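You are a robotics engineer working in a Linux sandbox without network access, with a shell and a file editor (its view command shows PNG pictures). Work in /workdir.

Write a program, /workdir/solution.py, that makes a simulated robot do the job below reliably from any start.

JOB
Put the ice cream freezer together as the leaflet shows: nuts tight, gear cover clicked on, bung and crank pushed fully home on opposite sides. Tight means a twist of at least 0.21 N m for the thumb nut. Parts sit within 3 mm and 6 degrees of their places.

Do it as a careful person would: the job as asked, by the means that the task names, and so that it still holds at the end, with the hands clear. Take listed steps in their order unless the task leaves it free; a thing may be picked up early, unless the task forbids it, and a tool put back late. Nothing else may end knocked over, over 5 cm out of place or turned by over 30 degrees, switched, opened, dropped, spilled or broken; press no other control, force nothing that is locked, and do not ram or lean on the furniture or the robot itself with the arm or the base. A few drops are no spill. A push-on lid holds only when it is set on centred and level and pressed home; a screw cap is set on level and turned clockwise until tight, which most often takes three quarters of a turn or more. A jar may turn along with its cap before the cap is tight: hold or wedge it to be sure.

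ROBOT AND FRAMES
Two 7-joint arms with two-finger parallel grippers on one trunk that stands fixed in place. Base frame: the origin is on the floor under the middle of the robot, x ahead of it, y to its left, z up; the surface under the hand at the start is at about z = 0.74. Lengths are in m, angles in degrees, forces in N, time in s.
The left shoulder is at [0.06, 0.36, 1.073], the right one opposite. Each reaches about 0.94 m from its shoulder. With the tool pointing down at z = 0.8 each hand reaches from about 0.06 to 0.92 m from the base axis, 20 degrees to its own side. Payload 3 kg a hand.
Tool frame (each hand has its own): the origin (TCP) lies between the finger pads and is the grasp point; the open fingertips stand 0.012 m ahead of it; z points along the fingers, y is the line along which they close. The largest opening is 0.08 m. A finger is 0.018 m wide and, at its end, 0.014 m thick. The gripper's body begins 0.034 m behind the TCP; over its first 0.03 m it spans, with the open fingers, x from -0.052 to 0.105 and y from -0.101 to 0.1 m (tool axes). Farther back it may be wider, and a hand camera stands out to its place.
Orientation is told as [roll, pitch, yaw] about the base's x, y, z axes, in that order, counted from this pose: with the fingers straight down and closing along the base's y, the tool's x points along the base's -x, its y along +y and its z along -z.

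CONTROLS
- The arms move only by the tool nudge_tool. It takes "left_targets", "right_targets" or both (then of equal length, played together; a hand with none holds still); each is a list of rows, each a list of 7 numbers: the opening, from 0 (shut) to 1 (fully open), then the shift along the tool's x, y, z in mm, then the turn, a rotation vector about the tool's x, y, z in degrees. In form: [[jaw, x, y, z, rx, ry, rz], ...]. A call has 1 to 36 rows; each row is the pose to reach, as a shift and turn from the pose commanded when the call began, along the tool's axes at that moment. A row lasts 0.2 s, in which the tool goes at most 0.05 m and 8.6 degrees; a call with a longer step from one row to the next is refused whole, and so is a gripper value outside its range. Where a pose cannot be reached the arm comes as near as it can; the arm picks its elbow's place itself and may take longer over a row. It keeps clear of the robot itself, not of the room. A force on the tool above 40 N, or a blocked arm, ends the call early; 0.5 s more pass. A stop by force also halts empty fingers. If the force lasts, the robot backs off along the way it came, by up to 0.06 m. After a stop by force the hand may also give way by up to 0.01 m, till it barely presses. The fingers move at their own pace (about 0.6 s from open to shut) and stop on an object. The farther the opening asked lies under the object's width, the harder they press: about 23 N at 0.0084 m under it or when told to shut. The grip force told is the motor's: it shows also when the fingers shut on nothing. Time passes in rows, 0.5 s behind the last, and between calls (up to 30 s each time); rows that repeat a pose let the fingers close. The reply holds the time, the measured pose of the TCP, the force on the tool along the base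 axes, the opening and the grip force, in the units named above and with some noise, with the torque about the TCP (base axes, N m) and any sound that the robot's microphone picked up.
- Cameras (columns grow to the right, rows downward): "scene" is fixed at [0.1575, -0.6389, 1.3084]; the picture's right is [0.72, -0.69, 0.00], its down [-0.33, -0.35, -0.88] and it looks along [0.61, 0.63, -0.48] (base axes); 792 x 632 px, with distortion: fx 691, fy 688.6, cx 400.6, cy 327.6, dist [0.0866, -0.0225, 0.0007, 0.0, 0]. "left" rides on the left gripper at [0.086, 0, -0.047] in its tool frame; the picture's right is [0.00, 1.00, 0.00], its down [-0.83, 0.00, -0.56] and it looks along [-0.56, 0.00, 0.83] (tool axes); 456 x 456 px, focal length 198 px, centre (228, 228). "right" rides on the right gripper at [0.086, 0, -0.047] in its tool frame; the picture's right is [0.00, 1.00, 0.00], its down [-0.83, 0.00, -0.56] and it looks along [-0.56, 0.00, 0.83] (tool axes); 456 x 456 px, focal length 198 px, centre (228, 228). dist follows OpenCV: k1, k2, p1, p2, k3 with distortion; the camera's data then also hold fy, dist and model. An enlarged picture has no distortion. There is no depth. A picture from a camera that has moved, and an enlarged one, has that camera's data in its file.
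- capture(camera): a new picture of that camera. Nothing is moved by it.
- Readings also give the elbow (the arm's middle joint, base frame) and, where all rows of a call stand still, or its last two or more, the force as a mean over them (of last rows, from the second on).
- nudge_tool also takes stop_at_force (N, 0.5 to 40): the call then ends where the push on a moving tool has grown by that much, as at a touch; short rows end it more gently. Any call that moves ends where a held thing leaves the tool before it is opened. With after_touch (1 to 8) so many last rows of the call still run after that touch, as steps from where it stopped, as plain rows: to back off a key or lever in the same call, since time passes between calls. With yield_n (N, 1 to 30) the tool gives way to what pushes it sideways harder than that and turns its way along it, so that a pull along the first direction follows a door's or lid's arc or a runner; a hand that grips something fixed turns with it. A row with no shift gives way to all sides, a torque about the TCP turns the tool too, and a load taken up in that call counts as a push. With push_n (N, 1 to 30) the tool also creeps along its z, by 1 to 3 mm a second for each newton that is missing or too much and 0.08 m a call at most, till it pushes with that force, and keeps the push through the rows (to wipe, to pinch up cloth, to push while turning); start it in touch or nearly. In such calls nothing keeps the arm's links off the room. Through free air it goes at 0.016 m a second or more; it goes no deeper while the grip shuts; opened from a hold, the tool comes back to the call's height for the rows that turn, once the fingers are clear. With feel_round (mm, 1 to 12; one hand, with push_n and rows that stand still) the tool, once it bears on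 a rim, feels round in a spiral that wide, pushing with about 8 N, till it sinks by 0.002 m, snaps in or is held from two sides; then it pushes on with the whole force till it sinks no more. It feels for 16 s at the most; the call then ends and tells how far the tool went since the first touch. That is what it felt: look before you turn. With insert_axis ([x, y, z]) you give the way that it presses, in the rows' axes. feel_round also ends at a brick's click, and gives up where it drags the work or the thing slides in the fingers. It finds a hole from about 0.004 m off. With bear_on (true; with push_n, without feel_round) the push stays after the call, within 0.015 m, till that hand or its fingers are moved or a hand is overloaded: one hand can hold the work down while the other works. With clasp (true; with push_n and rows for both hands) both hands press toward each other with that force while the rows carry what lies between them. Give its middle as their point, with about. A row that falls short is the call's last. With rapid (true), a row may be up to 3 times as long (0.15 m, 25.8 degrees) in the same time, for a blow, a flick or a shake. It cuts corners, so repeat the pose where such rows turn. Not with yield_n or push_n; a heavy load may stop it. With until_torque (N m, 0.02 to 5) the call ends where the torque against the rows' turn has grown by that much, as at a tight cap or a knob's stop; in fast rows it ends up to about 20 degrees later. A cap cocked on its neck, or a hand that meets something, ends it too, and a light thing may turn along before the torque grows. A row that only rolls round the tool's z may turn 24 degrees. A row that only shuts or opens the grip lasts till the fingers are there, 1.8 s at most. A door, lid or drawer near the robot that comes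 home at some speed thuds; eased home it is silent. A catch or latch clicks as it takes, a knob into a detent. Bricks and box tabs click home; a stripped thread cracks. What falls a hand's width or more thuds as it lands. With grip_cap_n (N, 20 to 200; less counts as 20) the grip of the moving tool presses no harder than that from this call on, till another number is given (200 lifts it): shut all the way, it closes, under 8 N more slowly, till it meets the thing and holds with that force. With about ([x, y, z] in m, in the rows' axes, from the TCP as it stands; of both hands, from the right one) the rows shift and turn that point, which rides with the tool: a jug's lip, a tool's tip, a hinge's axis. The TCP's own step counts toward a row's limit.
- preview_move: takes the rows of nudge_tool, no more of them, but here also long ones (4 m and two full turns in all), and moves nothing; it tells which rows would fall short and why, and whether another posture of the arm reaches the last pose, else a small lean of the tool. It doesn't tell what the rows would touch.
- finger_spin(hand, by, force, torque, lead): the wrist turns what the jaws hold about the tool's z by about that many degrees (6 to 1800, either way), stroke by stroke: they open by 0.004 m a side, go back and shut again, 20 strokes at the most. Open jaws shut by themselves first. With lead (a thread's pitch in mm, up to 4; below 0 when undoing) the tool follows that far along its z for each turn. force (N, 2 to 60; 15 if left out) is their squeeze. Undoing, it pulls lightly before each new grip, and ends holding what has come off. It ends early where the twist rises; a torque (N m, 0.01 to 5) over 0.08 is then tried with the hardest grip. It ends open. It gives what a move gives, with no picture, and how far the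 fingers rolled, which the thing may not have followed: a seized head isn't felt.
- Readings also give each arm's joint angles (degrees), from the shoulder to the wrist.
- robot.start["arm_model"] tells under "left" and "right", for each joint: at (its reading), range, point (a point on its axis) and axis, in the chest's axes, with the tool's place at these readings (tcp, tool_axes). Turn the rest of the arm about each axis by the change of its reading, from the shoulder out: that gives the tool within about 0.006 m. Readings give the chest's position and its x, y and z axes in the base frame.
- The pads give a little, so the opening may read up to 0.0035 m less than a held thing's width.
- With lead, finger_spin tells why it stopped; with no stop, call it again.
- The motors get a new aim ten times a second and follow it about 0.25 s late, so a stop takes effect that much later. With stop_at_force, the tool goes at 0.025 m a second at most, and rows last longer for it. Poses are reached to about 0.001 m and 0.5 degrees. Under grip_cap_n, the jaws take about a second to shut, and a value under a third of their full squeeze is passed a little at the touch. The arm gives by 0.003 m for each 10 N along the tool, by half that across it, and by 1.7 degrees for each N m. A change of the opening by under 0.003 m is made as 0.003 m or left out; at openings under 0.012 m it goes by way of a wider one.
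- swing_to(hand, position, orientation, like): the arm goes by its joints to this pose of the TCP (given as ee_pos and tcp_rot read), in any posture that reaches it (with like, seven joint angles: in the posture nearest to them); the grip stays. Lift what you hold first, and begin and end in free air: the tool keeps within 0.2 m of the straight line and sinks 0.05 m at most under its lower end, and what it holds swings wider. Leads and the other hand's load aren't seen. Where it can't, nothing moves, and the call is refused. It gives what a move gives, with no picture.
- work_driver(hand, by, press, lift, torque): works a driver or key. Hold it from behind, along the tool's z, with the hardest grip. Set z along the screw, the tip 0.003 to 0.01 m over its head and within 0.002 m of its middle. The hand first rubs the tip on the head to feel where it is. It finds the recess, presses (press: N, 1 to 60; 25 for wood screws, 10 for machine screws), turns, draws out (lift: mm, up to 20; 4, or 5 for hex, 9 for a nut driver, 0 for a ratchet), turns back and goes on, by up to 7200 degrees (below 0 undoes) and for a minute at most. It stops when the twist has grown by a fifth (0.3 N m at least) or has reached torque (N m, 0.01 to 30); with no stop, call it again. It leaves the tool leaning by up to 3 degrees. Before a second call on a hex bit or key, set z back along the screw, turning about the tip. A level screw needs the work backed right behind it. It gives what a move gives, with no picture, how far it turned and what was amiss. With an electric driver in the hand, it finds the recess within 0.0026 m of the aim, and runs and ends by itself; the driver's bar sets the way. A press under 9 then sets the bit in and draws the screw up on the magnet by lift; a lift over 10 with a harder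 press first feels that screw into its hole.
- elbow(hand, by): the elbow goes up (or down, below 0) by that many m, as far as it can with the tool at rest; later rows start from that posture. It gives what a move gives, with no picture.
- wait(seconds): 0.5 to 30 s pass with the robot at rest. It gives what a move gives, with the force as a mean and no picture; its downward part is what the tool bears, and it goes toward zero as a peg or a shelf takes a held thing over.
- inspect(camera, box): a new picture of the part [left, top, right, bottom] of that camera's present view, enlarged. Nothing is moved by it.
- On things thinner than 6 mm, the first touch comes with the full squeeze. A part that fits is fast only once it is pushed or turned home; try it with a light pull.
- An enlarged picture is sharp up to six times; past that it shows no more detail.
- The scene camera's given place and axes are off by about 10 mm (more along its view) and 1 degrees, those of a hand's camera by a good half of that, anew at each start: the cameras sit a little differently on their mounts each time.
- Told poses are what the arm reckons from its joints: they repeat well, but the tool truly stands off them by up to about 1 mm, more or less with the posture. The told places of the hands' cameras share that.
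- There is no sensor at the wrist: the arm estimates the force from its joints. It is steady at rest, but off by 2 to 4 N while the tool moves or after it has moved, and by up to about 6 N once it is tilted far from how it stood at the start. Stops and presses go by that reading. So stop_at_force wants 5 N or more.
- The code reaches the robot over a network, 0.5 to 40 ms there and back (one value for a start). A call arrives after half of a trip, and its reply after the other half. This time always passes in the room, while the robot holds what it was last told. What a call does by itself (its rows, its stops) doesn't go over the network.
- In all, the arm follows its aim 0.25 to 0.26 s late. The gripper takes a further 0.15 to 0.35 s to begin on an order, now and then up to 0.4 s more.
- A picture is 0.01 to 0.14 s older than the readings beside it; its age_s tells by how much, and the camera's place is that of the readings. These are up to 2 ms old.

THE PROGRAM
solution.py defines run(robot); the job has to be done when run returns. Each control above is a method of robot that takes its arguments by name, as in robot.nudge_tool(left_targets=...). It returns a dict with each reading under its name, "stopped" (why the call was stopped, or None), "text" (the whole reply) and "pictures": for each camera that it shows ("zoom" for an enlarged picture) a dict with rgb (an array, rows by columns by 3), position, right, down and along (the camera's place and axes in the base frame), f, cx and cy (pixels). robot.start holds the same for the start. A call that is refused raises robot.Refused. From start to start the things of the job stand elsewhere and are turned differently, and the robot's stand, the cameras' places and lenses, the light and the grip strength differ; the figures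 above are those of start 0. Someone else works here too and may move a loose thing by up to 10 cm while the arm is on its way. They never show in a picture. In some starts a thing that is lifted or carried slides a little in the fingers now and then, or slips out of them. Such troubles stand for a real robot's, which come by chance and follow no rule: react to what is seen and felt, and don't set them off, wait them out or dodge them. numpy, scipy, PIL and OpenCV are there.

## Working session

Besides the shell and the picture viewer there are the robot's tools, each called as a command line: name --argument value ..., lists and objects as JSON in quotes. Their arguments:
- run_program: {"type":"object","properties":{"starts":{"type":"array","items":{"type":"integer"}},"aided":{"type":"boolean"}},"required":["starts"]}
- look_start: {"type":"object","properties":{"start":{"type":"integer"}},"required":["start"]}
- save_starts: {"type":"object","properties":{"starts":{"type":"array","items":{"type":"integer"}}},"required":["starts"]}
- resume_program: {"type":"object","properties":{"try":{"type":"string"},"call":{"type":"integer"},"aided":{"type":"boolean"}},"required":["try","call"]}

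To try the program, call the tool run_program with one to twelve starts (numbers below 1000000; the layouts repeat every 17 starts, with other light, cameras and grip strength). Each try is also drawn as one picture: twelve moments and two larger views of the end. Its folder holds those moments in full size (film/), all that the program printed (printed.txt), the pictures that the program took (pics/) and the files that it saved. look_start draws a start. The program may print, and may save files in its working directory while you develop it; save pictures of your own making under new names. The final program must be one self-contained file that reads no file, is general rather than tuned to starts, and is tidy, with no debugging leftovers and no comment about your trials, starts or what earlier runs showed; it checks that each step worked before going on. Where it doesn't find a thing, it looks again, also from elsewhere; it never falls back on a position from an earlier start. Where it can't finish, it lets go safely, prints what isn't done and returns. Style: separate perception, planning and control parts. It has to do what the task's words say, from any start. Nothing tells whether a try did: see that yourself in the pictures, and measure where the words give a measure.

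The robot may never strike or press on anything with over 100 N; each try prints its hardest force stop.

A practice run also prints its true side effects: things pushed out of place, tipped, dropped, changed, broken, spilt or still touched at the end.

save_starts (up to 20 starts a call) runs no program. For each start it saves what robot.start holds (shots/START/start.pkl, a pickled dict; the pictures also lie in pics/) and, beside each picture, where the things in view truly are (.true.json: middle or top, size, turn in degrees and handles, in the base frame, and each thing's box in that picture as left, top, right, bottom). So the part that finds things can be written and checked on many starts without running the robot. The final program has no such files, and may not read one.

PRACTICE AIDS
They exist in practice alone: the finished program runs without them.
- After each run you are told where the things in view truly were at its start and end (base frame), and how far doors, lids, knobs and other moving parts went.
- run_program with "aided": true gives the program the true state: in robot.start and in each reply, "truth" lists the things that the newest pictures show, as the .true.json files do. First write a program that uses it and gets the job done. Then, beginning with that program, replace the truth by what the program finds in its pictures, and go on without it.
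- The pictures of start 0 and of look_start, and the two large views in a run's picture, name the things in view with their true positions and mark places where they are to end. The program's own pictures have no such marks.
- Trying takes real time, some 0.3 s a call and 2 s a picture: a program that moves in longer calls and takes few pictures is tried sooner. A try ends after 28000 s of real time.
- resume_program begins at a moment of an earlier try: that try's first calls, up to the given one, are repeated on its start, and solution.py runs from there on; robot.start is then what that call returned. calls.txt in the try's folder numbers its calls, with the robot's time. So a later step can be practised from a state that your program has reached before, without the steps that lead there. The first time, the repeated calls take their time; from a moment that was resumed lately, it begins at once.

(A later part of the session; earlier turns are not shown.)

```bash
cd /workdir/dev; cat p5_*.py p6_*.py
```

```text
# ----------------------------------------------------------------------------
# Control: moves the hands and takes pictures
# ----------------------------------------------------------------------------

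class Trouble(Exception):
    """Something went otherwise than planned."""


class NoRoom(Trouble):
    """No hand gets where it is wanted."""


class Rig:
    """The robot with its newest readings."""

    def __init__(self, robot):
        self.robot, self.reading = robot, robot.start
        self.hands = {side: Hand(self, side) for side in SIDES}
        self.clicks = 0

    def act(self, control, **arguments):
        """Runs a control; tells why it stopped early, if it did."""
        try:
            self.reading = getattr(self.robot, control)(**arguments)
        except self.robot.Refused as refusal:
            raise Trouble(f"{control} was refused: {refusal}") from None
        self.clicks += sum("click" in line or "snap" in line for line in self.reading["text"].splitlines() if line.startswith("heard"))
        return self.reading["stopped"]

    def stance(self, side):
        return Stance(side, {key: hand.pose for key, hand in self.hands.items()},
                      {key: hand.gap for key, hand in self.hands.items()})

    def picture(self, side, box=None):
        if box is None:
            return self.robot.capture(camera=side)["pictures"][side]
        return self.robot.inspect(camera=side, box=[int(round(edge)) for edge in box])["pictures"]["zoom"]


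class Hand:
    """One arm with its gripper."""

    def __init__(self, rig, side):
        self.rig, self.side = rig, side
        self.opening, self.held_width = FULL_GAP, 0.0

    def read(self, name):
        return self.rig.reading[f"{self.side}_{name}"]

    @property
    def pose(self):
        return tool_pose(self.read("ee_pos"), *self.read("tcp_rot")[::-1])

    @property
    def gap(self):
        return self.read("finger_gap")

    @property
    def slipped(self):
        """Whether the jaws have shut where they held something."""
        return self.gap < self.held_width / 2

    @property
    def wound(self):
        """How far the wrist is turned about the tool's z from the middle of its range."""
        return (self.read("joint angles")[6] - ROLL_MIDDLE) * (1 if self.side == "right" else -1)

    def play(self, rows, **options):
        """Plays rows of shift (mm) and turn; tells whether a stop that was asked for ended them."""
        targets = [[self.opening / FULL_GAP, *map(float, row)] for row in rows]
        stopped = self.rig.act("nudge_tool", **{f"{self.side}_targets": targets}, **options)
        if self.slipped:
            raise Trouble(f"the load slipped out of the {self.side} hand")
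        if stopped and "stop_at_force" not in options and "torque" not in stopped:
            raise Trouble(f"the {self.side} hand was stopped: {stopped}")
        return bool(stopped)

    def follow(self, poses, **options):
        while poses:
            steps = [inverse(self.pose) @ tool for tool in poses[:36]]
            steps = list(itertools.takewhile(lambda step: np.linalg.norm(rotation_of(step)) < 165, steps))
            if self.play([np.r_[step[:3, 3] / MM, rotation_of(step)] for step in steps], **options):
                return True
            distance, angle = apart(self.pose, poses[len(steps) - 1])
            if distance > 0.015 or angle > 5:
                raise Trouble(f"the {self.side} arm fell short")
            poses = poses[len(steps):]
        return False

    def move(self, goal, step=0.02, angle=6.0, **options):
        return self.follow(sweep(self.pose, goal, step, angle), **options)

    def shift_by(self, offset, step=0.02, **options):
        return self.move(moved(self.pose, offset), step, **options)

    def raise_elbow(self):
        """Brings the elbow back up, since it wanders aside over many moves till the shoulder runs out of range."""
        if abs(self.read("joint angles")[2]) > 18:
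            self.rig.act("elbow", hand=self.side, by=0.2)

    def set_jaws(self, opening):
        if (opening := min(opening, FULL_GAP)) != self.opening:
            self.opening, self.held_width = opening, 0.0
            self.play(np.zeros((2, 6)))

    def take_hold(self, width):
        """Shuts the jaws; tells whether they met something about that wide."""
        self.set_jaws(0.0)
        if max(width - 4.5 * MM, MM) < self.gap < width + 2.5 * MM:
            self.held_width = self.gap
        return self.held_width > 0

    def roll(self, degrees, opening, step=24.0, lead=0.0, **options):
        """Sets the jaws and turns the hand about its axis, going ahead by the lead for each turn."""
        self.opening, count = opening, max(int(np.ceil(abs(degrees) / step)), 1)
        angles = np.r_[0, 0, np.arange(1, count + 1) / count * degrees]
        return self.play([(0, 0, lead / MM * angle / 360, 0, 0, angle) for angle in angles], **options)

    def stir(self, way, radius):
        """Pushes lightly along the way and circles once, so that the load drops into its hole."""
        across = radius * unit(np.cross(way, X + 2 * Y + 3 * Z))
        circle = [apply(turn(way, angle), across) for angle in range(0, 400, 24)]
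        self.follow([moved(self.pose, 2.2 * MM * way + offset) for offset in [0, *circle, 0]])

    def press(self, point, way, force):
        """Presses on the point with the fingertips, along the way; tells whether the force was reached."""
        corners = np.array([(9, 0, 12), (-9, 0, 12)]) * MM @ self.pose[:3, :3].T
        touching = pose(point - max(corners, key=lambda corner: corner @ way), self.pose[:3, :3])
        self.move(moved(touching, -6 * MM * way), step=0.008)
        stopped = self.move(moved(touching, 0.06 * way), step=1.5 * MM, stop_at_force=force)
        self.shift_by(-0.02 * way, step=0.008)
        return stopped


# ----------------------------------------------------------------------------
# Skills: looking, travelling, picking up and setting down
# ----------------------------------------------------------------------------

LOOKOUTS = {
    "left": [tool_pose((0.60, 0.42, 1.12)), tool_pose((0.66, 0.30, 1.12), -70), tool_pose((0.66, 0.12, 1.12), 45, 10)],
    "right": [tool_pose((0.62, -0.32, 1.12)), tool_pose((0.66, -0.17, 1.12), 70), tool_pose((0.62, -0.02, 1.12), -45, 10)],
}
TABLE_MIDDLE = np.array([(0.62, -0.1, 0.8), (0.62, 0.26, 0.8), (0.9, -0.1, 0.9), (0.9, 0.26, 0.9)])


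class Worker:
    """The robot's skills with the parts on the table."""

    def __init__(self, robot):
        self.rig, self.scene = Rig(robot), Scene()
        self.hands, self.bracing = self.rig.hands, None
        self.last_seen, self.picked_from, self.shunned = {}, {}, []

    @property
    def tub(self):
        return self.scene["tub"]

    def other(self, hand):
        return self.hands[other_side(hand.side)]

    def load_of(self, hand):
        return next((thing for thing in self.scene.known() if thing.carrier is hand), None)

    def surroundings(self, but=(), hand=None):
        """The parts, but these and what they carry; with a hand, the other hand too. A lost tub counts where it last stood."""
        solids = [(thing.shape, thing.pose) for thing in self.scene.known(but) if thing.carrier not in but]
        if not self.tub.known and self.tub in self.last_seen:
            solids += [(piece.shape, self.last_seen[self.tub] @ local) for piece, local in self.scene.pieces(self.tub).items()]
        if hand:
            solids.append((hand_shape(round(self.other(hand).gap, 3)), self.other(hand).pose))
        return Surroundings(solids, self.shunned)

    # Travelling

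    def travel(self, hand, goal):
        hand.raise_elbow()
        load = self.load_of(hand)
        around = self.surroundings([load] if load else [], hand)
        poses = Router(hand.side, hand.pose, goal, max(hand.gap, hand.opening), load, around).plan()
        if poses is None:
            self.shunned.append(goal)
            raise Trouble(f"no clear way for the {hand.side} hand")
        brisk, gentle = split_at_descent(hand.pose, poses)
        hand.follow(brisk)
        if hand.follow(gentle, stop_at_force=15):
            raise Trouble(f"the {hand.side} hand was stopped on its way")

    def carry(self, hand, goal):
        """Travels with a load. A hand that is to lie flat turns over farther back, well away from the table's edge."""
        farther_back = goal @ shift(z=-0.12)
        if lean(goal @ DOWN) > 65 and Posture.of(hand.side, farther_back).possible():
            self.travel(hand, farther_back)
        self.travel(hand, goal)

    def park(self, hand):
        if hand is not self.bracing and apart(hand.pose, PARKED[hand.side])[0] > 0.02:
            self.travel(hand, PARKED[hand.side])

    def reach(self, tools, opening, sides=SIDES):
        """Brings a free hand to the handiest of these tool poses; gives that hand."""
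        around, options = self.surroundings(), []
        for hand, tool in itertools.product((self.hands[side] for side in sides), tools):
            distance, angle = apart(hand.pose, tool)
            options.append((tool_cost(hand.side, [tool], opening, around) + 3 * distance + angle / 100, hand, tool))
        cost, hand, tool = min(options, key=lambda option: option[0])
        if not np.isfinite(cost):
            raise NoRoom("no hand has room there")
        self.park(self.other(hand))
        hand.opening = opening
        self.travel(hand, tool)
        return hand

    # Looking

    def look(self, hand, *subjects):
        """One picture for each subject: the whole view for None, else enlarged round these points."""
        stance, views = self.rig.stance(hand.side), []
        camera = hand.pose @ CAMERA @ twist(self.scene.mounts[hand.side])
        for points in subjects:
            box = None if points is None else box_round(apply(inverse(camera), points))
            if points is None or box is not None:
                views.append(self.scene.view(self.rig.picture(hand.side, box), stance))
        return views

    def survey(self):
        """Finds the parts and calibrates both cameras on them."""
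        self.scene = scene = Scene()
        wide, close = [], []
        for side, hand in self.hands.items():
            self.park(self.other(hand))
            for lookout in LOOKOUTS[side]:
                self.travel(hand, lookout)
                views = self.look(hand, None, TABLE_MIDDLE)
                wide.append(views[0])
                close += views[1:]
        if not scene.find_tub(wide):
            raise Trouble("the tub was not found")
        for thing in scene.things.values():
            if not thing.known:
                self.find(thing, wide)
        if not scene.calibrate([thing for thing in scene.known() if thing.carrier is None], wide + close):
            raise Trouble("the cameras could not be calibrated")

    def find(self, thing, views):
        if thing.name != "dasher":
            return self.scene.find(thing, views, self.last_seen.get(thing))
        block = self.scene["block"]
        if not (block.known and self.scene.confirm(block, views)):
            self.scene.find(block, views)
        return self.scene.find_dasher(views)

    def lose(self, thing):
        """Forgets where a part is; gives the trouble that this means."""
        self.last_seen[thing] = thing.pose
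        thing.put(None)
        return Trouble(f"the {thing.name} is not where it should be")

    def vantage(self, point, distances, unlike=()):
        """Brings a free hand to where its camera sees the point, otherwise than from these tool poses; gives that hand."""
        back = inverse(self.tub.pose)
        tools = [aimed_at(point, *way) for way in itertools.product(distances, range(0, 360, 15), (0, -20))]
        tools = [tool for tool in tools if all(apart(tool, other)[1] > 70 for other in unlike)
                 and not self.tub.shape.hides(apply(back, [point]), (back @ tool @ CAMERA)[:3, 3]).any()]
        return self.reach(tools, 0.06)

    def examine(self, thing, place):
        """Looks closely at a place from two sides; tells whether the part lies there."""
        radius, views = thing.shape.ball()[1], []
        middle = np.r_[place, TABLE + radius / 2]
        for _ in range(2):
            earlier = [view.stance.tools[view.side] for view in views]
            hand = self.vantage(middle, (0.15 + 1.6 * radius, 0.22 + 1.6 * radius), earlier)
            views += self.look(hand, middle + 1.3 * radius * np.vstack([np.eye(3), -np.eye(3)]))
        return self.scene.identify(thing, views, place)

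    def search(self, thing):
        """Looks for a part from one lookout after the other, and closely wherever something unknown shows."""
        near, views, examined = self.last_seen.get(thing, pose(TABLE_MIDDLE.mean(0)))[:2, 3], [], []
        for side in SIDES if near[1] > 0 else SIDES[::-1]:
            hand = self.hands[side]
            for lookout in sorted(LOOKOUTS[side], key=lambda tool: np.linalg.norm(tool[:2, 3] - near)):
                self.park(self.other(hand))
                hand.opening = FULL_GAP
                self.travel(hand, lookout)
                views += self.look(hand, None)
                if len(views) < 2:
                    continue
                if thing.kind in ("tub", "can", "dasher") and self.find(thing, views):
                    return
                for place in self.scene.suspects(thing, views, near) if thing is not self.tub else []:
                    if all(np.linalg.norm(place - other) > 0.03 for other in examined):
                        examined.append(place)
                        with contextlib.suppress(NoRoom):
                            if self.examine(thing, place):
                                return
        raise Trouble(f"the {thing.name} was not found")

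    # Picking up and setting down

    def grip(self, hand, thing, grasp):
        self.park(self.other(hand))
        hand.opening, out = grasp.opening, way_out(thing.pose @ grasp.tool)
        self.travel(hand, moved(thing.pose @ grasp.tool, HOVER * out))
        views = self.look(hand, thing.outline)
        if not (self.scene.track_fitted if thing.carrier is self.tub else self.scene.confirm)(thing, views):
            raise self.lose(thing)
        if thing.kind == "dasher" and self.scene.swap_wings(views):
            raise Trouble("the dasher's wooden wings point the other way")
        hand.move(moved(thing.pose @ grasp.tool, 0.035 * out))
        if thing.carrier is not self.tub:
            self.picked_from[thing] = thing.pose, thing.carrier
        if not self.close_in(hand, thing, grasp, out):
            raise self.lose(thing)

    def close_in(self, hand, thing, grasp, out):
        """Goes the last bit to the part and shuts the jaws; tells whether they hold it, and backs off if not."""
        goal, opening = thing.pose @ grasp.tool, hand.opening
        stopped = hand.move(moved(goal, 0.008 * out), stop_at_force=10) or hand.move(goal, stop_at_force=10)
        if stopped or not hand.take_hold(grasp.width):
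            self.let_go(hand, opening, way=out)
            return False
        seen = inverse(hand.pose) @ thing.pose
        thing.put(hand.pose @ shift(y=-apply(seen, grasp.tool[:3, 3])[1]) @ seen, hand)
        return True

    def let_go(self, hand, opening, carrier=None, way=None, distance=0.06):
        if load := self.load_of(hand):
            load.put(load.pose, carrier)
        way = way_out(hand.pose) if way is None else way
        hand.set_jaws(opening)
        hand.shift_by(way * 0.015, step=0.008)
        hand.shift_by(way * (distance - 0.015))

    def check_load(self, hand, views=None):
        thing = self.load_of(hand)
        if not self.scene.track_load(thing, views or self.look(hand, thing.outline)):
            raise Trouble(f"the {thing.name} does not sit well in the hand")

    def pick_up(self, thing, choice):
        hand = self.hands[choice.side]
        if choice.giver:
            self.take_over(self.pick_up(thing, choice.giver), thing, choice)
        else:
            self.grip(hand, thing, choice.grasp)
            hand.shift_by(0.01 * Z, step=0.005)
            hand.shift_by(0.02 * Z, step=0.01)
        self.check_load(hand)
        return hand

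    def take_over(self, giver, thing, choice):
        """Passes the part from this hand to the other one."""
        taker, grasp = self.other(giver), choice.grasp
        self.travel(giver, choice.giver.goal @ inverse(thing.local))
        taker.opening = min(grasp.width + PASSING_PLAY, FULL_GAP)
        self.travel(taker, thing.pose @ grasp.tool @ shift(z=-HOVER))
        self.check_load(giver, self.look(taker, thing.outline))
        taker.move(thing.pose @ grasp.tool @ shift(z=-0.035))
        if not self.close_in(taker, thing, grasp, -taker.pose[:3, 2]):
            raise Trouble(f"the {thing.name} could not be passed on")
        self.picked_from[thing] = choice.goal, None
        self.let_go(giver, giver.gap + PASSING_PLAY, way=-giver.pose[:3, 2], distance=0.09)
        self.park(giver)

    def set_down(self, hand, where, carrier=None):
        thing = self.load_of(hand)
        tool = where @ inverse(thing.local)
        self.travel(hand, moved(tool, 0.025 * Z))
        hand.move(moved(tool, max(2 * MM - lowest(tool, hand.gap), -0.5 * MM) * Z), stop_at_force=8)
        self.let_go(hand, hand.gap + 0.02)
        thing.put(where, carrier)
        if not self.scene.confirm(thing, self.look(hand, thing.outline)):
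            raise self.lose(thing)

    def slide_tub(self, goal):
        """Slides and turns the tub, held by its rim or by a lug."""
        tub = self.tub

        def cost(side, grasp):
            tools = [where @ grasp.tool for where in [tub.pose] + sweep(tub.pose, goal, 0.04, 20)]
            if np.ptp([Posture.of(side, tool).roll for tool in tools]) > 200:
                return np.inf
            return (grasp.cost + 60 * drag_twist(tub.pose, goal, grasp.tool)
                    + tool_cost(side, tools[:1], grasp.opening, own) + tool_cost(side, tools, grasp.opening, around))

        for _ in range(4):
            distance, angle = apart(tub.pose, goal)
            if distance < 0.015 and angle < 7:
                return
            around = self.surroundings([tub])
            own = Surroundings([(lugs_shape() if piece is tub else piece.shape, piece.pose) for piece in self.scene.pieces(tub)])
            options = [(cost(side, grasp), side, grasp) for side in SIDES for grasp in usual_grasps(tub)]
            least, side, grasp = min(options, key=lambda option: option[0])
            if not np.isfinite(least):
                break
            hand = self.hands[side]
            self.grip(hand, tub, grasp)
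            hold = inverse(tub.local)
            hand.follow([moved(where @ hold, 2 * MM * Z) for where in sweep(tub.pose, goal, 0.008, 3)] + [goal @ hold])
            self.let_go(hand, grasp.opening, distance=0.1)
            tub.put(tub.lying(*tub.position[:2], tub.yaw))
            if not self.scene.confirm(tub, self.look(hand, None), 0.028, 12):
                raise self.lose(tub)
        raise Trouble("the tub could not be brought within reach")

    # Getting out of trouble

    def recover(self):
        """Frees both hands and takes them up: a load goes back to where it was picked up."""
        self.rig.act("wait", seconds=1)
        self.bracing = None
        for hand in self.hands.values():
            load = self.load_of(hand)
            if load and (hand.slipped or load is self.tub):
                self.lose(load)
            if not self.load_of(hand):
                hand.set_jaws(max(hand.opening, hand.gap + 0.012))
                if hand.pose[2, 3] < ABOVE_ALL - 0.01:
                    self.travel(hand, lifted(hand.side, hand.pose, ABOVE_ALL))
        for hand in self.hands.values():
            if load := self.load_of(hand):
                if not self.tub.known:
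                    self.search(self.tub)
                self.park(self.other(hand))
                self.set_down(hand, *self.picked_from[load])

    def persist(self, task, *arguments, tries=8):
        """Does the task; after a trouble it frees the hands and starts the task again."""
        self.shunned = []
        for remaining in reversed(range(tries)):
            try:
                if remaining < tries - 1:
                    self.recover()
                return task(*arguments)
            except Trouble:
                self.shunned += [hand.pose for hand in self.hands.values()]
                if not remaining:
                    raise

    def withdraw(self):
        """Lets go of everything, without dropping it, and takes the hands away."""
        with contextlib.suppress(Trouble):
            self.persist(self.recover, tries=2)
        for hand in self.hands.values():
            with contextlib.suppress(Trouble):
                if self.load_of(hand):
                    hand.move(moved(hand.pose, (TABLE - hand.pose[2, 3]) * Z), stop_at_force=8)
                    self.let_go(hand, hand.gap + 0.02)
                self.park(hand)
```

```bash
cd /workdir/dev; sed -n 1,280p p7_*.py
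```

```text
# ----------------------------------------------------------------------------
# The job, step by step as the leaflet shows it
# ----------------------------------------------------------------------------

BUNG_STATION = flat(0.695, 0.072, TABLE, -62)
BUILD_STATION = flat(0.672, 0.052, TABLE, -135)
FRAME_SEAT = 178.0
NUT_PITCH, NUT_OPENING, NUT_STROKE = 1.0 * MM, 0.036, 300.0
TIGHT, PUSH, PRESS = 0.28, 15.0, 32.0


@dataclass
class Brace:
    """Poses on the tub in which the open fingers of one hand take up a sideways push."""

    side: str
    tools: list
    opening: float


@dataclass
class Place:
    """Where a part goes, in the tub's frame, and how it gets there.

    It is lined up with its guide at the given distances from its seat, has surely gone in once it
    is nearer than engaged, and is let go no nearer than release.
    """

    position: tuple
    guide: str
    distances: tuple
    engaged: float
    release: float = -3 * MM
    way: np.ndarray = field(default_factory=lambda: -Z)
    station: np.ndarray = field(default_factory=lambda: BUILD_STATION)
    brace: Brace = None

    @property
    def pose(self):
        return pose(np.array(self.position) * MM)

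    @property
    def sides(self):
        return [side for side in SIDES if not self.brace or side != self.brace.side]


AT_WALL = Brace("right", [tool_pose((0.096, 0, 0.155), 0, tilt) for tilt in (10, 0, -8)], 0.06)
AT_HUB = Brace("left", [tool_pose((-0.046, 0, 0.195), 0, tilt) for tilt in (-12, -20)], 0.03)
PLACES = {
    "bung": Place((-SPOUT_END, 0, SPOUT_HEIGHT - 10), "tub", (0.035, 0.023), 0.007,
                  way=X, station=BUNG_STATION, brace=AT_WALL),
    "can": Place((0, 0, 14), "tub", (0.17,), 0.005),
    "dasher": Place((0, 0, 18), "can", (0.16,), 0.004),
    "lid": Place((0, 0, 146), "dasher", (0.076,), 0.008, 0.004),
    "frame": Place((0, 0, FRAME_SEAT), "tub", (0.045, 0.026), 0.004),
    "first nut": Place((0, STUD_SPAN, FRAME_SEAT + FRAME_PLATE), "first stud", (0.034, 0.02), 0.008),
    "second nut": Place((0, -STUD_SPAN, FRAME_SEAT + FRAME_PLATE), "second stud", (0.034, 0.02), 0.008),
    "gear": Place((0, 0, FRAME_SEAT + FRAME_PLATE), "dasher", (0.064,), 0.005, 0.001),
    "cover": Place((0, 0, FRAME_SEAT + 17), "frame", (0.03,), 0.006),
    "crank": Place((SOCKET_END, 0, FRAME_SEAT + SOCKET_HEIGHT), "frame", (0.056, 0.044), 0.021, 0.016,
                   way=-X, brace=AT_HUB),
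}
ORDER = list(PLACES)


def turns_of(thing):
    """The turns about its axis that leave the part as it was."""
    return [turn(Z, angle) for angle in np.arange(0, 360, thing.period or 15)]


class Fitting:
    """Plans how a part gets from the table to its seat."""

    def __init__(self, thing, seat, surroundings):
        place = PLACES[thing.name]
        back = -seat[:3, :3] @ place.way
        self.thing, self.grasps = thing, [grasp for grasp in usual_grasps(thing) if not grasp.makeshift]
        self.planner = GraspPlanner(self.grasps, surroundings, place.sides)
        self.goals = [moved(seat, back * max(place.release + 2 * MM, 0)) @ spin for spin in turns_of(thing)]
        self.approach = back * place.distances[0]

    def choose(self, start):
        return self.planner.choose(start, self.goals, self.approach)

    def from_table(self):
        """The way from where the part lies. The dasher cannot be stood up on the table, so it changes hands on its way."""
        thing = self.thing
        if not (thing.kind == "dasher" and thing.tumbled):
            return self.choose(thing.pose)
        return plan_handover(thing.pose, grasps_for(thing), self.grasps, self.planner.surroundings,
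                             lambda planner: planner.choose(None, self.goals, self.approach))


class Assembly(Worker):
    """Puts the freezer together."""

    def __init__(self, robot):
        super().__init__(robot)
        self.to_do = list(ORDER)

    def build(self):
        self.persist(self.survey, tries=3)
        first, second = self.scene["first nut"], self.scene["second nut"]
        if first.known and second.known and first.position[1] > second.position[1]:
            first.local, second.local = second.local, first.local
        while self.to_do:
            self.rig.clicks = 0
            self.persist(self.fit, self.scene[self.to_do[0]])
            self.to_do.pop(0)

    def fit(self, thing):
        place = PLACES[thing.name]
        self.find_lost()
        if thing.kind == "gear" and not self.engaged(thing):
            self.square_dasher()
        choice = None if self.engaged(thing) else self.plan(thing)
        if place.brace:
            self.brace(place)
        if choice:
            self.insert(thing, choice)
        self.secure(thing)
        if place.brace:
            self.stop_bracing(place)
        self.verify(thing)

    # Where the parts belong

    def seat_of(self, thing):
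        """The part's pose once it is fitted, as its guide stands."""
        place = PLACES[thing.name]
        guide, seat = self.scene[place.guide], self.tub.pose @ place.pose
        if guide.kind == "stud":
            return moved(seat, (guide.position - seat[:3, 3]) * (1, 1, 0))
        if guide is self.tub:
            return seat
        spin = heading(guide.local) if guide.period else 0
        return self.tub.pose @ flat(*guide.local[:2, 3], 0, spin) @ place.pose

    def way_in(self, thing):
        return self.tub.pose[:3, :3] @ PLACES[thing.name].way

    def short(self, thing):
        """How far the part is from its seat, along its way in."""
        return float((self.seat_of(thing)[:3, 3] - thing.position) @ self.way_in(thing))

    def aside(self, thing):
        """How far the part is from its way in."""
        return float(np.linalg.norm(np.cross(self.seat_of(thing)[:3, 3] - thing.position, self.way_in(thing))))

    def engaged(self, thing):
        return thing.carrier is self.tub and self.short(thing) < PLACES[thing.name].engaged and self.aside(thing) < 3.5 * MM

    # Getting ready

    def find_lost(self):
        for thing in self.scene.things.values():
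            if not thing.known and not self.fell_into_place(thing):
                self.search(thing)

    def fell_into_place(self, thing):
        if thing.name != self.to_do[0] or thing not in self.last_seen:
            return False
        seat = self.seat_of(thing)
        if np.linalg.norm(np.cross((self.last_seen[thing] - seat)[:3, 3], self.way_in(thing))) > 0.04:
            return False
        thing.put(seat, self.tub)
        if not self.review(thing):
            thing.put(None)
        return thing.known

    def solids(self, but, station):
        """The parts, but these, as they would stand with the tub at that station."""
        there = station @ inverse(self.tub.pose)
        return [(other.shape, there @ other.pose if self.tub in (other, other.carrier) else other.pose)
                for other in self.scene.known(but)]

    def foresee(self, thing):
        """The part's fitting as it will be in its turn, with the tub at its station."""
        place, before = PLACES[thing.name], [self.scene[name] for name in ORDER[:ORDER.index(thing.name)]]
        fitted = [(other.shape, place.station @ PLACES[other.name].pose) for other in before]
        return Fitting(thing, place.station @ place.pose, Surroundings(fitted + self.solids([thing, *before], place.station)))

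    def tub_track(self, radius, stations):
        """Points on the table that lie within this radius of the tub's way to these stations."""
        stations = [self.tub.pose] + stations
        way = [self.tub.pose] + [where for a, b in zip(stations, stations[1:]) for where in sweep(a, b, 0.02, 180)]
        circle = np.array([turn(Z, angle)[:3, 0] for angle in range(0, 360, 6)])
        return np.vstack([where[:3, 3] + share * radius * circle for where in way for share in (0.3, 0.65, 1)])

    def loose(self):
        """The parts that still lie on the table."""
        return [self.scene[name] for name in self.to_do if self.scene[name].known and self.scene[name].carrier is None]

    def in_tubs_way(self, station):
        track = cKDTree(self.tub_track(0.09, [station])[:, :2])
        return [thing for thing in self.loose() if track.query(thing.outline[:, :2])[0].min() < 0.008]

    def places_for(self, thing, wanted_room=0.05):
        taken = [apply(other.pose, other.shape.skin(6 * MM)[0]) for other in self.scene.known([thing])]
        taken.append(self.tub_track(0.12, [PLACES[name].station for name in self.to_do[:2]]))
        return free_places(thing, np.vstack(taken), wanted_room)

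    def best_place(self, thing, planner, start, other_choice=None):
        """The way to a free place from which the part can be fitted in its turn, and where it hinders none before it."""
        fitting = self.foresee(thing)
        if not planner.grasps or not fitting.choose(None):
            return None
        sooner = [self.foresee(other).choose(other.pose) for other in self.loose()[:self.loose().index(thing)]]
        options = []
        for place in self.places_for(thing)[::3]:
            goals = [thing.lying(*place, thing.yaw + angle) for angle in range(0, 360, 30)]
            for group in ([goal] for goal in goals) if thing.period else [goals]:
                if other_choice and other_choice.blocked_by(thing.shape, group[0]):
                    continue
                if (later := fitting.choose(group[0])) and (now := planner.choose(start, group)):
                    hindered = sum(choice.blocked_by(thing.shape, now.goal) for choice in sooner if choice)
                    options.append((later.cost + now.cost + 3 * hindered + 8 * detour(thing, place), now))
            if len(options) > (24 if thing.period else 8):
                break
        return min(options, key=lambda option: option[0])[1] if options else None

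    def way_aside(self, thing, around, other_choice=None):
        """The way to a better place and into the part's usual rest, through both hands if need be; None if there is none."""
        if thing.kind == "dasher":
            return None
        grasps = grasps_for(thing)
        planner = GraspPlanner([grasp for grasp in grasps if lowest(thing.lying(0, 0, 0) @ grasp.tool, grasp.opening) > 0], around)
        choice = planner.access(thing.pose) and self.best_place(thing, planner, thing.pose, other_choice)
        if choice or not thing.tumbled:
            return choice
        return plan_handover(thing.pose, grasps, usual_grasps(thing), around,
                             lambda taker: self.best_place(thing, taker, None, other_choice))

    def set_aside(self, thing, other_choice=None):
        """Moves a part to a better place; tells whether that was possible."""
        if choice := self.way_aside(thing, self.surroundings([thing]), other_choice):
            self.set_down(self.pick_up(thing, choice), choice.goal)
        return bool(choice)

    def lay_open(self, thing, choose):
        """Moves a tumbled part, lying as it does, to an open place where a choice can be made; tells whether it was moved."""
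        start, around = thing.pose, self.surroundings([thing])
        planner = GraspPlanner(grasps_for(thing) if thing.tumbled else [], around)
        ways = (planner.choose(start, [thing.lying(*place, yaw, moved(start, -TABLE * Z))])
                for place in self.places_for(thing, 0.15)[::8] for yaw in range(0, 360, 60))
        for choice in itertools.islice(filter(None, ways), 12):
            thing.put(choice.goal)
            serves = choose(around)
            thing.put(start)
            if serves:
                self.set_down(self.pick_up(thing, choice), choice.goal)
                return True
        return False

    def make_room(self, thing, choose):
        """Moves the neighbours without which a choice can be made; tells whether any was moved."""
        neighbours = sorted(set(self.loose()) - {thing}, key=lambda other: np.linalg.norm(other.spot - thing.spot))
        for group in [[other] for other in neighbours] + [neighbours]:
            if choice := choose(self.surroundings([thing, *group])):
                if any(self.set_aside(other, choice) for other in group if choice.blocked_by(other.shape, other.pose)):
                    return True
        return False

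    def shove_tub(self, thing):
        """Slides the tub away from a part that lies too near it; tells whether that was possible."""
        away = (self.tub.position - thing.spot) * (1, 1, 0)
        for distance, angle in itertools.product((0.05, 0.09, 0.13), (0, 35, -35, 70, -70)):
            goal = moved(self.tub.pose, distance * apply(turn(Z, angle), unit(away)))
            if 0.63 < goal[0, 3] < 0.8 and set(self.in_tubs_way(goal)) <= {thing}:
                planner = GraspPlanner(grasps_for(thing), Surroundings(self.solids([thing], goal)))
                if planner.access(thing.pose):
                    self.slide_tub(goal)
                    return True
        return False

    def bring_tub(self, station):
        """Clears the tub's way and its station, and slides it there."""
        for name in self.to_do[:2]:
```

```bash
cd /workdir/dev; sed -n 281,520p p7_*.py
```

```text
            for thing in self.in_tubs_way(PLACES[name].station):
                self.set_aside(thing)
        for thing in self.loose():
            if not self.foresee(thing).choose(thing.pose):
                self.set_aside(thing)
        self.slide_tub(station)

    def plan(self, thing):
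        """The hand and the grasp for fitting the part, after moving what has to be moved."""
        def fitting(around):
            return Fitting(thing, self.seat_of(thing), around)

        def access(around):
            return GraspPlanner(grasps_for(thing), around).access(thing.pose)

        def any_way(around):
            return fitting(around).from_table() or self.way_aside(thing, around)

        def move_it():
            return self.set_aside(thing) or self.lay_open(thing, any_way)

        station = PLACES[thing.name].station
        for _ in range(5):
            distance, angle = apart(self.tub.pose, station)
            if distance > 0.03 or angle > 15:
                self.bring_tub(station)
            around = self.surroundings([thing])
            if choice := fitting(around).from_table():
                return choice
            if not fitting(around).choose(None):
                helped = self.make_room(thing, lambda others: fitting(others).choose(None))
            elif not access(around):
                helped = self.make_room(thing, access) or (self.shove_tub(thing) and move_it())
            else:
                helped = move_it() or self.make_room(thing, any_way)
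            if not helped:
                self.bring_tub(station)
        self.lose(thing)
        raise Trouble(f"no grasp serves for the {thing.name}")

    # Putting in

    def see_tub(self, views, reach=24 * MM):
        if not self.scene.track_tub(views, reach):
            raise self.lose(self.tub)

    def brace(self, place):
        """Sets open fingers against the far side, so that the tub cannot slide away under a push."""
        brace, tub = place.brace, self.tub
        tools = [tub.pose @ moved(tool @ turn(Z, flip), 6 * MM * place.way) for tool in brace.tools for flip in (180, 0)]
        around = self.surroundings()
        hold = inverse(tub.pose) @ min(tools, key=lambda tool: tool_cost(brace.side, [tool], brace.opening, around))
        hand = self.reach([moved(tub.pose @ hold, 0.05 * Z)], brace.opening, [brace.side])
        self.see_tub(self.look(hand, tub.outline))
        if hand.move(tub.pose @ hold, stop_at_force=10):
            raise Trouble("the bracing hand met something")
        hand.move(tub.pose @ moved(hold, -9 * MM * place.way), step=0.002, stop_at_force=6)
        self.see_tub(self.look(hand, tub.outline), 8 * MM)
        self.bracing = hand

    def stop_bracing(self, place):
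        hand, self.bracing = self.bracing, None
        hand.shift_by(8 * MM * self.tub.pose[:3, :3] @ place.way)
        hand.shift_by(0.07 * Z)

    def sight(self, hand, thing):
        """Measures the tub, the part's guide and the part in the hand in the same pictures."""
        guide, way = self.scene[PLACES[thing.name].guide], self.way_in(thing)
        ahead = thing.outline + way * min(self.short(thing), 0.04)
        views = self.look(hand, self.tub.outline, np.vstack([thing.outline, ahead]))
        self.check_load(hand, views)
        if self.bracing:
            self.scene.track_tub(views, 0)
        else:
            self.see_tub(views, 8 * MM)
        if guide is not self.tub:
            self.scene.track_fitted(guide, views)

    def aim(self, thing, spin, distance):
        """The tool pose that holds the part this far short of its seat."""
        return moved(self.seat_of(thing) @ spin, -distance * self.way_in(thing)) @ inverse(thing.local)

    def line_up(self, hand, thing, spin):
        """Comes nearer in stages, at each measuring anew till the part has stayed put in the fingers."""
        for distance in PLACES[thing.name].distances:
            hand.move(self.aim(thing, spin, distance), step=0.006, stop_at_force=10)
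            for _ in range(3):
                before = thing.local
                self.sight(hand, thing)
                slid, swung = apart(before, thing.local)
                if hand.move(self.aim(thing, spin, distance), step=0.006, angle=2, stop_at_force=10):
                    raise Trouble(f"the {thing.name} met something on its way")
                if slid < 3 * MM and swung < 3:
                    break
            else:
                raise Trouble(f"the {thing.name} keeps sliding in the fingers")

    def push_in(self, hand, thing, spin):
        """Pushes the part toward its seat, stirring it where it catches; tells whether it went in."""
        place = PLACES[thing.name]
        if self.short(thing) > 0.05:
            hand.move(self.aim(thing, spin, 0.028), step=0.008, stop_at_force=10)
        for radius in (0, 1.3 * MM, 2.4 * MM):
            if radius:
                hand.stir(self.way_in(thing), radius)
            hand.move(self.aim(thing, spin, place.release), step=1.5 * MM, stop_at_force=PUSH)
            if self.short(thing) < place.engaged:
                return True
        return False

    def back_out(self, hand, thing):
        hand.shift_by(min(self.short(thing) - PLACES[thing.name].distances[0], 0) * self.way_in(thing), step=0.006)

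    def insert(self, thing, choice):
        spin = pose(axes=(inverse(self.seat_of(thing)) @ choice.goal)[:3, :3])
        hand = self.pick_up(thing, choice)
        self.carry(hand, self.aim(thing, spin, PLACES[thing.name].distances[0]))
        for _ in range(3):
            self.line_up(hand, thing, spin)
            if self.push_in(hand, thing, spin):
                away = -self.way_in(thing) if thing.kind == "bung" else None
                self.let_go(hand, choice.grasp.width + 0.014, self.tub, away, 0.04)
                return
            self.back_out(hand, thing)
        raise Trouble(f"the {thing.name} does not go in")

    # Making fast

    def secure(self, thing):
        if thing.kind == "nut":
            self.tighten(thing)
        elif thing.kind == "lid":
            self.press_home(thing, (0, 0, 28), [0], 0.016)
        elif thing.kind == "cover":
            self.press_home(thing, (0, 0, 41.5), [0, -15], 0.0)
            if not self.rig.clicks:
                raise Trouble("the cover did not click")
        elif thing.kind == "bung":
            self.press_home(thing, (-18, 0, 10), [38], 0.0)
        elif thing.kind == "crank":
            self.press_home(thing, (26, 0, 0), [8], 0.0)

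    def press_home(self, thing, point, pitches, gap):
        """Pushes the part along its way in with the fingertips, at this point of it (mm)."""
        place, way, point = PLACES[thing.name], self.way_in(thing), apply(thing.pose, np.array(point) * MM)
        yaws = [heading(pose(axes=np.c_[-way, Y, Z]))] if place.brace else range(0, 360, 15)
        tools = [tool_pose(point - 0.024 * way, yaw, pitch) @ turn(Z, flip) for yaw in yaws for pitch in pitches for flip in (0, 180)]
        hand = self.reach(tools, gap + 0.014, place.sides)
        hand.set_jaws(gap)
        pressed = hand.press(point, way, PRESS)
        hand.set_jaws(0.04)
        thing.put(pose(self.seat_of(thing)[:3, 3], thing.pose[:3, :3]), self.tub)
        if not pressed:
            raise Trouble(f"the {thing.name} could not be pressed home")

    def see_nut(self, hand, nut):
        if not self.scene.track_fitted(nut, self.look(hand, nut.outline), -Z):
            raise self.lose(nut)
        return nut.position

    def tighten(self, nut):
        """Turns the nut down its stud, stroke by stroke, till the fingers feel it hold."""
        hand = self.reach([tool_pose(nut.position + 0.04 * Z, yaw) for yaw in range(0, 360, 15)], NUT_OPENING)
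        hand.roll(30 - hand.wound, NUT_OPENING)
        seen = self.see_nut(hand, nut)
        hand.roll(-180, NUT_OPENING)
        middle = (seen + self.see_nut(hand, nut)) / 2
        if hand.move(pose(middle + 0.016 * Z, upright(hand.pose)[:3, :3]), step=0.004, stop_at_force=10):
            raise Trouble(f"the hand met the {nut.name}")
        for _ in range(12):
            hand.roll(-NUT_STROKE / 2 - hand.wound, NUT_OPENING)
            hand.roll(15, NUT_OPENING)
            hand.set_jaws(0.0)
            if (gap := hand.gap) < 0.02:
                raise self.lose(nut)
            stopped = hand.roll(NUT_STROKE - 15, 0.0, lead=NUT_PITCH, until_torque=TIGHT)
            if (stopped or abs(hand.gap - gap) > 0.4 * MM) and self.holds_fast(hand):
                nut.put(moved(nut.pose, -self.short(nut) * Z), self.tub)
                self.let_go(hand, 0.04)
                return
        raise Trouble(f"the {nut.name} does not get tight")

    @staticmethod
    def holds_fast(hand):
        """Turns on slowly; tells whether the nut stands still, so that its corners force the jaws apart."""
        if hand.wound > NUT_STROKE / 2 - 65:
            hand.roll(-90, NUT_OPENING)
        gaps = []
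        for _ in range(10):
            hand.roll(7, 0.0, step=3.5)
            gaps.append(hand.gap)
            if gaps[-1] > min(gaps) + 0.9 * MM:
                return True
        return False

    def square_dasher(self):
        """Shuts the jaws on the dasher's square, which turns it back in line with the tub."""
        dasher = self.scene["dasher"]
        dasher.put(self.tub.pose @ flat(*dasher.local[:3, 3], 90 * round(heading(dasher.local) / 90)), self.tub)
        hand = self.reach([tool_pose(apply(dasher.pose, 0.21 * Z), heading(dasher.pose) + angle) for angle in range(0, 360, 90)], 0.022)
        if hand.shift_by(-0.022 * Z, step=0.004, stop_at_force=10) or not hand.take_hold(7 * MM):
            raise Trouble("the dasher could not be turned in line")
        self.let_go(hand, 0.022)

    # Checking

    def review(self, thing):
        """Looks at a part on the tub with an empty hand; tells whether it shows there."""
        top = np.r_[thing.position[:2], thing.outline[:, 2].max()]
        hand = self.vantage(top, (0.17, 0.23))
        views = self.look(hand, self.tub.outline, thing.outline[thing.outline[:, 2] > top[2] - 0.05])
        self.see_tub(views)
        return self.scene.track_fitted(thing, views, self.way_in(thing))

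    def verify(self, thing):
        if not self.review(thing):
            raise self.lose(thing)
        if self.short(thing) > 2.5 * MM or not self.engaged(thing):
            raise Trouble(f"the {thing.name} is not home")
        thing.landmark = thing.kind == "frame"


def run(robot):
    job = Assembly(robot)
    try:
        job.build()
    except Trouble as trouble:
        print(f"Stopped: {trouble}. Not done: {', '.join(job.to_do)}.")
    else:
        print("The freezer is put together.")
    finally:
        job.withdraw()
```

```bash
cd /workdir/dev; cat off.py ed.py vw.py y.py; echo ------; cat harness.py | head -150
```

```text
exec(open('load.py').read())
import pickle,time
np.set_printoptions(suppress=True,linewidth=200)
def fmt(T): return '%s rot %s'%(np.round(T[:3,3]/MM,1),np.round(Rotation.from_matrix(T[:3,:3]).as_euler('xyz',degrees=True),1))
class R:
    Refused=Exception
def job_from(path):
    st=pickle.load(open(path,'rb')); r=R(); r.start=dict(st['reading'])
    job=(globals().get('Assembly') or Worker)(r); sc=job.scene
    for n,(l,c) in st['things'].items(): sc[n].local=l; sc[n].carrier=job.hands.get(c) or sc.things.get(c)
    sc.mounts=st['mounts']; sc.table_colours=st['tc']
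    for s,h in job.hands.items(): h.opening=st['op'][s]
    sc['frame'].landmark='frame' not in st.get('to_do',['frame']); job.to_do=list(st.get('to_do',[]))
    return job
def sub(f,a,b,n=1):
    s=open(f).read(); assert s.count(a)==n,(f,s.count(a),a[:60]); open(f,'w').write(s.replace(a,b))
def between(f,a,b,new):
    s=open(f).read(); assert s.count(a)==1,(f,s.count(a),a); i=s.index(a); j=s.index(b,i+len(a)) if b else len(s); open(f,'w').write(s[:i]+new+s[j:])
P1,P2,P3,P4,P5,P6,P7=sorted(__import__('glob').glob('p[1-7]_*.py'))
import sys; sys.path.insert(0,'/workdir/dev')
# offline access to saved views
exec(open('load.py').read())
import pickle,sys,types,time
np.set_printoptions(suppress=True,linewidth=200)
def fmt(T): return 'None' if T is None else '%s rot %s'%(np.round(T[:3,3]/MM,1),np.round(Rotation.from_matrix(T[:3,:3]).as_euler('xyz',degrees=True),1))
def load_views(path):
    d=pickle.load(open(path if path.startswith('/') else '../runs/'+path,'rb')); st=d['state']; sc=Scene()
    hands={s:types.SimpleNamespace(side=s,pose=tool_pose(st['reading'][s+'_ee_pos'],*st['reading'][s+'_tcp_rot'][::-1])) for s in SIDES}
    for n,(l,c) in st['things'].items(): sc[n].local=l; sc[n].carrier=hands.get(c) or sc.things.get(c)
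    sc.mounts=st['mounts']; sc.table_colours=st['tc']; stances={}; views=[]
    for pic,side,tools,gaps,key in d['views']:
        views.append(sc.view(pic,stances.setdefault(key,Stance(side,tools,gaps))))
    return sc,views,d
def overlay(sc,view,things,k=1):
    im=cv2.resize(view.rgb,None,fx=k,fy=k,interpolation=cv2.INTER_CUBIC).copy()
    for t in things:
        if not t.known: continue
        w=sc.pose_in(view,t); P=sc.edge_points(view,t,w)[0]
        for u in sc.project(view,apply(w,P)): cv2.circle(im,tuple(int(x) for x in ((u+.5)*k-.5)*16),14*k,(255,0,255),-1,cv2.LINE_AA,4)
    return im
def sheet(ims,cols=4,size=400,path='/tmp/a.png'):
    from mont import mont; from PIL import Image
    mont([Image.fromarray(i) for i in ims],path,min(cols,len(ims)),size)
def ring_map(sc,views,wheres,rs,zs):
    out=np.zeros((len(zs),len(rs))); a=np.arange(90)*2*np.pi/90; c,s=np.cos(a),np.sin(a)
    for v,w in zip(views,wheres):
        gx,gy=(cv2.Sobel(v.image,cv2.CV_32F,i,1-i,scale=1/8) for i in (1,0))
        for i,z in enumerate(zs):
            P=np.stack([rs[:,None]*c,rs[:,None]*s,0*rs[:,None]*c+z],-1)*MM; T=np.broadcast_to(np.stack([-s,c,0*a],-1),P.shape)
            uv,n=sc.normals(v,w,P.reshape(-1,3),T.reshape(-1,3)); m=uv.reshape(len(rs),90,2).astype(np.float32); n=n.reshape(len(rs),90,2)
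            X_,Y_=(cv2.remap(g,m,None,cv2.INTER_LINEAR) for g in (gx,gy))
            al=np.linalg.norm(X_*n[...,:1]+Y_*n[...,1:],axis=-1); ac=np.linalg.norm(X_*n[...,1:]-Y_*n[...,:1],axis=-1)
            out[i]+=np.sqrt(np.maximum(al-ac,0)).mean(1)/len(views)
    return out
def peaks(M,rs,zs,n=12):
    from scipy.ndimage import maximum_filter
    ii=np.argwhere((M==maximum_filter(M,size=(9,7)))); ii=sorted(ii,key=lambda p:-M[tuple(p)])[:n]
    return [(round(float(rs[j]),1),round(float(zs[i]),1),round(float(M[i,j]),2)) for i,j in ii]
def experiment(j):
    go_on(j,4)
------


# ---- development harness (not part of the final program) ----
import pickle, time, base64, traceback, re
class Tap:
    def __init__(s, robot, n0): s.r=robot; s.n=n0; s.start=robot.start; s.Refused=robot.Refused; s.truth={}; s.log=open('log.txt','w'); s.clock=0
    def __getattr__(s, name):
        def f(**k):
            t=time.time()
            try: r=getattr(s.r,name)(**k)
            finally: s.n+=1
            s.clock=r.get('clock',s.clock)
            for x in r.get('truth') or []: s.truth[x['name']+(str(sum('nut' in y['name'] and y['centre'][1]>x['centre'][1] for y in r['truth'])) if 'nut' in x['name'] else '')]=x
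            if name not in('inspect','capture','preview_move'):
                h=k.get('hand') or ('left' if 'left_targets' in k else 'right'); rows=k.get(h+'_targets',[])
                rest=' | '.join(l for l in r['text'].split('\n') if l and not l.startswith(('left_','right_','chest','clock','left joints allow','right joints allow','stopped')))
                print(s.n,name,h,len(rows),np.round(rows[-1],1).tolist() if rows else '',{a:b for a,b in k.items() if 'targets' not in a},'->',r[h+'_ee_pos'],r[h+'_tcp_rot'],'F',r[h+'_contact_force'],'J',np.round(r[h+'_joint angles'][:3]).astype(int).tolist(),'gap',r[h+'_finger_gap'],round(r[h+'_grip_force']),'t',s.clock,(r['stopped'] or '').replace('; the commanded pose is now the measured one','').replace('the force on the tool changed by as much as was asked','FORCE'),rest,(lambda o:('OTHER',r[o+'_ee_pos'],r[o+'_contact_force']) if np.linalg.norm(r[o+'_contact_force'])>6 else '')('left' if h=='right' else 'right'),'%.1fs'%(time.time()-t),file=s.log,flush=True)
            return r
        return f
JOB=None; SHOTS=[]
def say(*a): print('##',f'[{JOB.rig.robot.n}]',*a,file=JOB.rig.robot.log,flush=True)
def state_of(job):
    sc=job.scene; nm=lambda c: getattr(c,'side',None) or getattr(c,'name',None)
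    return dict(things={n:(t.local,nm(t.carrier)) for n,t in sc.things.items()},mounts=sc.mounts,tc=sc.table_colours,op={s:h.opening for s,h in job.hands.items()},held={s:h.held_width for s,h in job.hands.items()},
        n=job.rig.robot.n,reading={k:v for k,v in job.rig.reading.items() if k not in('pictures',)},to_do=job.to_do,seen={t.name:p for t,p in job.last_seen.items()},picked={t.name:(p,nm(c)) for t,(p,c) in job.picked_from.items()},bracing=nm(job.bracing))
def checkpoint(name):
    pickle.dump(state_of(JOB),open(f'ck_{name}.pkl','wb')); say('checkpoint',name)
def restore(job,st):
    sc=job.scene; by=lambda c: job.hands.get(c) or sc.things.get(c)
    for n,(l,c) in st['things'].items(): sc[n].local=l; sc[n].carrier=by(c)
    sc.mounts=st['mounts']; sc.table_colours=st['tc']
    for s,h in job.hands.items(): h.opening=st['op'][s]; h.held_width=st.get('held',{}).get(s,0)
    sc['frame'].landmark='frame' not in st['to_do']; job.to_do=list(st.get('to_do',job.to_do)); job.last_seen={sc[n]:p if p.ndim==2 else pose(p) for n,p in st.get('seen',{}).items()}; job.picked_from={sc[n]:(p,by(c)) for n,(p,c) in st.get('picked',{}).items()}; job.bracing=by(st.get('bracing'))
    if 'left_ee_pos' not in job.rig.reading: job.rig.reading=st['reading']
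def fmt(T): return 'None' if T is None else '%s rot %s'%(np.round(T[:3,3]/MM,1),np.round(Rotation.from_matrix(T[:3,:3]).as_euler('xyz',degrees=True),1))
def overlay(sc,view,things,k=1):
    im=cv2.resize(view.rgb,None,fx=k,fy=k,interpolation=cv2.INTER_CUBIC).copy()
    for t in things:
        if not t.known: continue
        w=sc.pose_in(view,t); P=sc.edge_points(view,t,w)[0]
        for u in sc.project(view,apply(w,P)): cv2.circle(im,tuple(int(x) for x in ((u+.5)*k-.5)*16),14*k,(255,0,255),-1,cv2.LINE_AA,4)
    return im
NV=[0]
def dump(views,things,tag):
    for v in views:
        NV[0]+=1; im=overlay(JOB.scene,v,things); cv2.putText(im,f'{NV[0]} {tag}',(3,14),0,.5,(255,255,0),1)
        cv2.imwrite(f'v{NV[0]:03d}.jpg',im[...,::-1],[1,90])
_vi=View.__init__
def _init(s,p,st): _vi(s,p,st); s.picture=p
View.__init__=_init
def wrap_method(cls,name,before=None,after=None):
    raw=cls.__dict__[name]; static=isinstance(raw,staticmethod); f=raw.__func__ if static else raw
    def g(*a,**k):
        if before: before(*a,**k)
        r=f(*a,**k)
        if after: after(r,*a,**k)
        return r
    setattr(cls,name,staticmethod(g) if static else g)
LAST=[None]
wrap_method(Scene,'agreement',after=lambda r,*a:LAST.__setitem__(0,r))
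def _shown(r,s,thing,views):
    print('#  agree',thing.name,np.round(LAST[0],2),'' if r else 'NO',getattr(thing.carrier,'side',None) or getattr(thing.carrier,'name',''),fmt(thing.local),'v%d'%(NV[0]+1),file=JOB.rig.robot.log,flush=True); dump(views[-3:],[thing],thing.name)
wrap_method(Scene,'shows',after=_shown)
def _found(r,s,thing,views,*a):
    say('find',thing.name,len(views),fmt(thing.local),np.round(s.agreement(thing,views),2) if r else '')
    if JOB.last_seen: dump(views[-2:],[thing],'find '+thing.name)
wrap_method(Scene,'find',after=_found)
def truth(*names):
    for k,t in JOB.rig.robot.truth.items():
        if any(n in k for n in names): say('TRUTH',k,t['centre'],t['yaw'],t['tilt'],t['foot_top_z'])
def _trouble(s,*a):
    Exception.__init__(s,*a); say('TROUBLE',*a,[f'{f.name}' for f in traceback.extract_stack()[:-1] if f.name not in('g','<module>','run','experiment','build','persist')][-5:]); print(JOB.rig.robot.n,JOB.to_do[:1],*a)
Trouble.__init__=_trouble
wrap_method(Assembly,'fit',before=lambda s,t:(checkpoint(t.name.replace(' ','')+'_%d'%s.rig.robot.n)),after=lambda r,s,t:(say('DONE',t.name,fmt(t.local),'short %.1f'%(s.short(t)/MM),'clicks',s.rig.clicks),truth('tub',t.kind)))
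wrap_method(Worker,'recover',before=lambda s:checkpoint('recover_%d'%s.rig.robot.n))
wrap_method(Worker,'grip',before=lambda s,h,t,g:say('grip',t.name,h.side,fmt(t.pose@g.tool)))
wrap_method(Worker,'set_down',before=lambda s,h,w,c=None:say('set_down',s.load_of(h).name,fmt(w)))
wrap_method(Worker,'let_go',before=lambda s,h,o,c=None,*a,**k:c and say('release',s.load_of(h).name,fmt(inverse(s.seat_of(s.load_of(h)))@s.load_of(h).pose)))
wrap_method(Hand,'stir',before=lambda h,w,r:say('FEEL',JOB.load_of(h).name,fmt(inverse(JOB.seat_of(JOB.load_of(h)))@JOB.load_of(h).pose)))
wrap_method(Assembly,'holds_fast',after=lambda r,h:say('holds_fast',r))
def _ident(r,s,thing,views,place):
    say('identify',thing.name,np.round(place/MM),fmt(thing.local),'tumbled' if r and thing.tumbled else '')
    keep(f'id_{JOB.rig.robot.n}',views,thing=thing.name,place=place)
def keep(name,views,**k):
    pickle.dump(dict(state=state_of(JOB),views=[({a:b for a,b in v.picture.items()},v.stance.side,v.stance.tools,v.stance.gaps,id(v.stance)) for v in views],**k),open(f'views_{name}.pkl','wb'))
wrap_method(Scene,'identify',after=_ident)
wrap_method(Scene,'suspects',after=lambda r,s,t,v,near:(say('suspects',t.name,np.round(np.array(r)/MM).tolist(),'near',np.round(near/MM)),keep(f'su_{JOB.rig.robot.n}',v,thing=t.name,near=near)))
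wrap_method(Worker,'take_over',before=lambda s,g,t,c:say('take_over',t.name,g.side,'A',fmt(c.giver.goal@c.giver.grasp.tool@DOWN),'B',fmt(c.giver.goal@c.grasp.tool@DOWN)))
def run(robot):
    global JOB
    np.set_printoptions(suppress=True,linewidth=200)
    st=pickle.loads(base64.b64decode(STATE)) if STATE else None
    JOB=Assembly(Tap(robot,st['n'] if st else 0)); t=time.time()
    if st:
        restore(JOB,st); d=[np.linalg.norm(np.subtract(JOB.rig.reading[h+'_ee_pos'],st['reading'][h+'_ee_pos'])) for h in SIDES]
        say('replay off by',np.round(np.array(d)/MM,1))
        if max(d)>.006 and not globals().get('LOOSE'): print('DIVERGED'); return
    try: experiment(JOB); print('ALL DONE')
    except Exception as e: print('STOP',JOB.rig.robot.n,repr(e),[f'{f.name}:{f.lineno}' for f in traceback.extract_tb(e.__traceback__)][2:]); say(traceback.format_exc())
    finally:
        if not JOB.to_do or st is None: JOB.withdraw()
    say('real s',round(time.time()-t))
def go_on(j,tries=8):
    while j.to_do:
        j.rig.clicks=0; j.persist(j.fit,j.scene[j.to_do[0]],tries=tries); j.to_do.pop(0)
```

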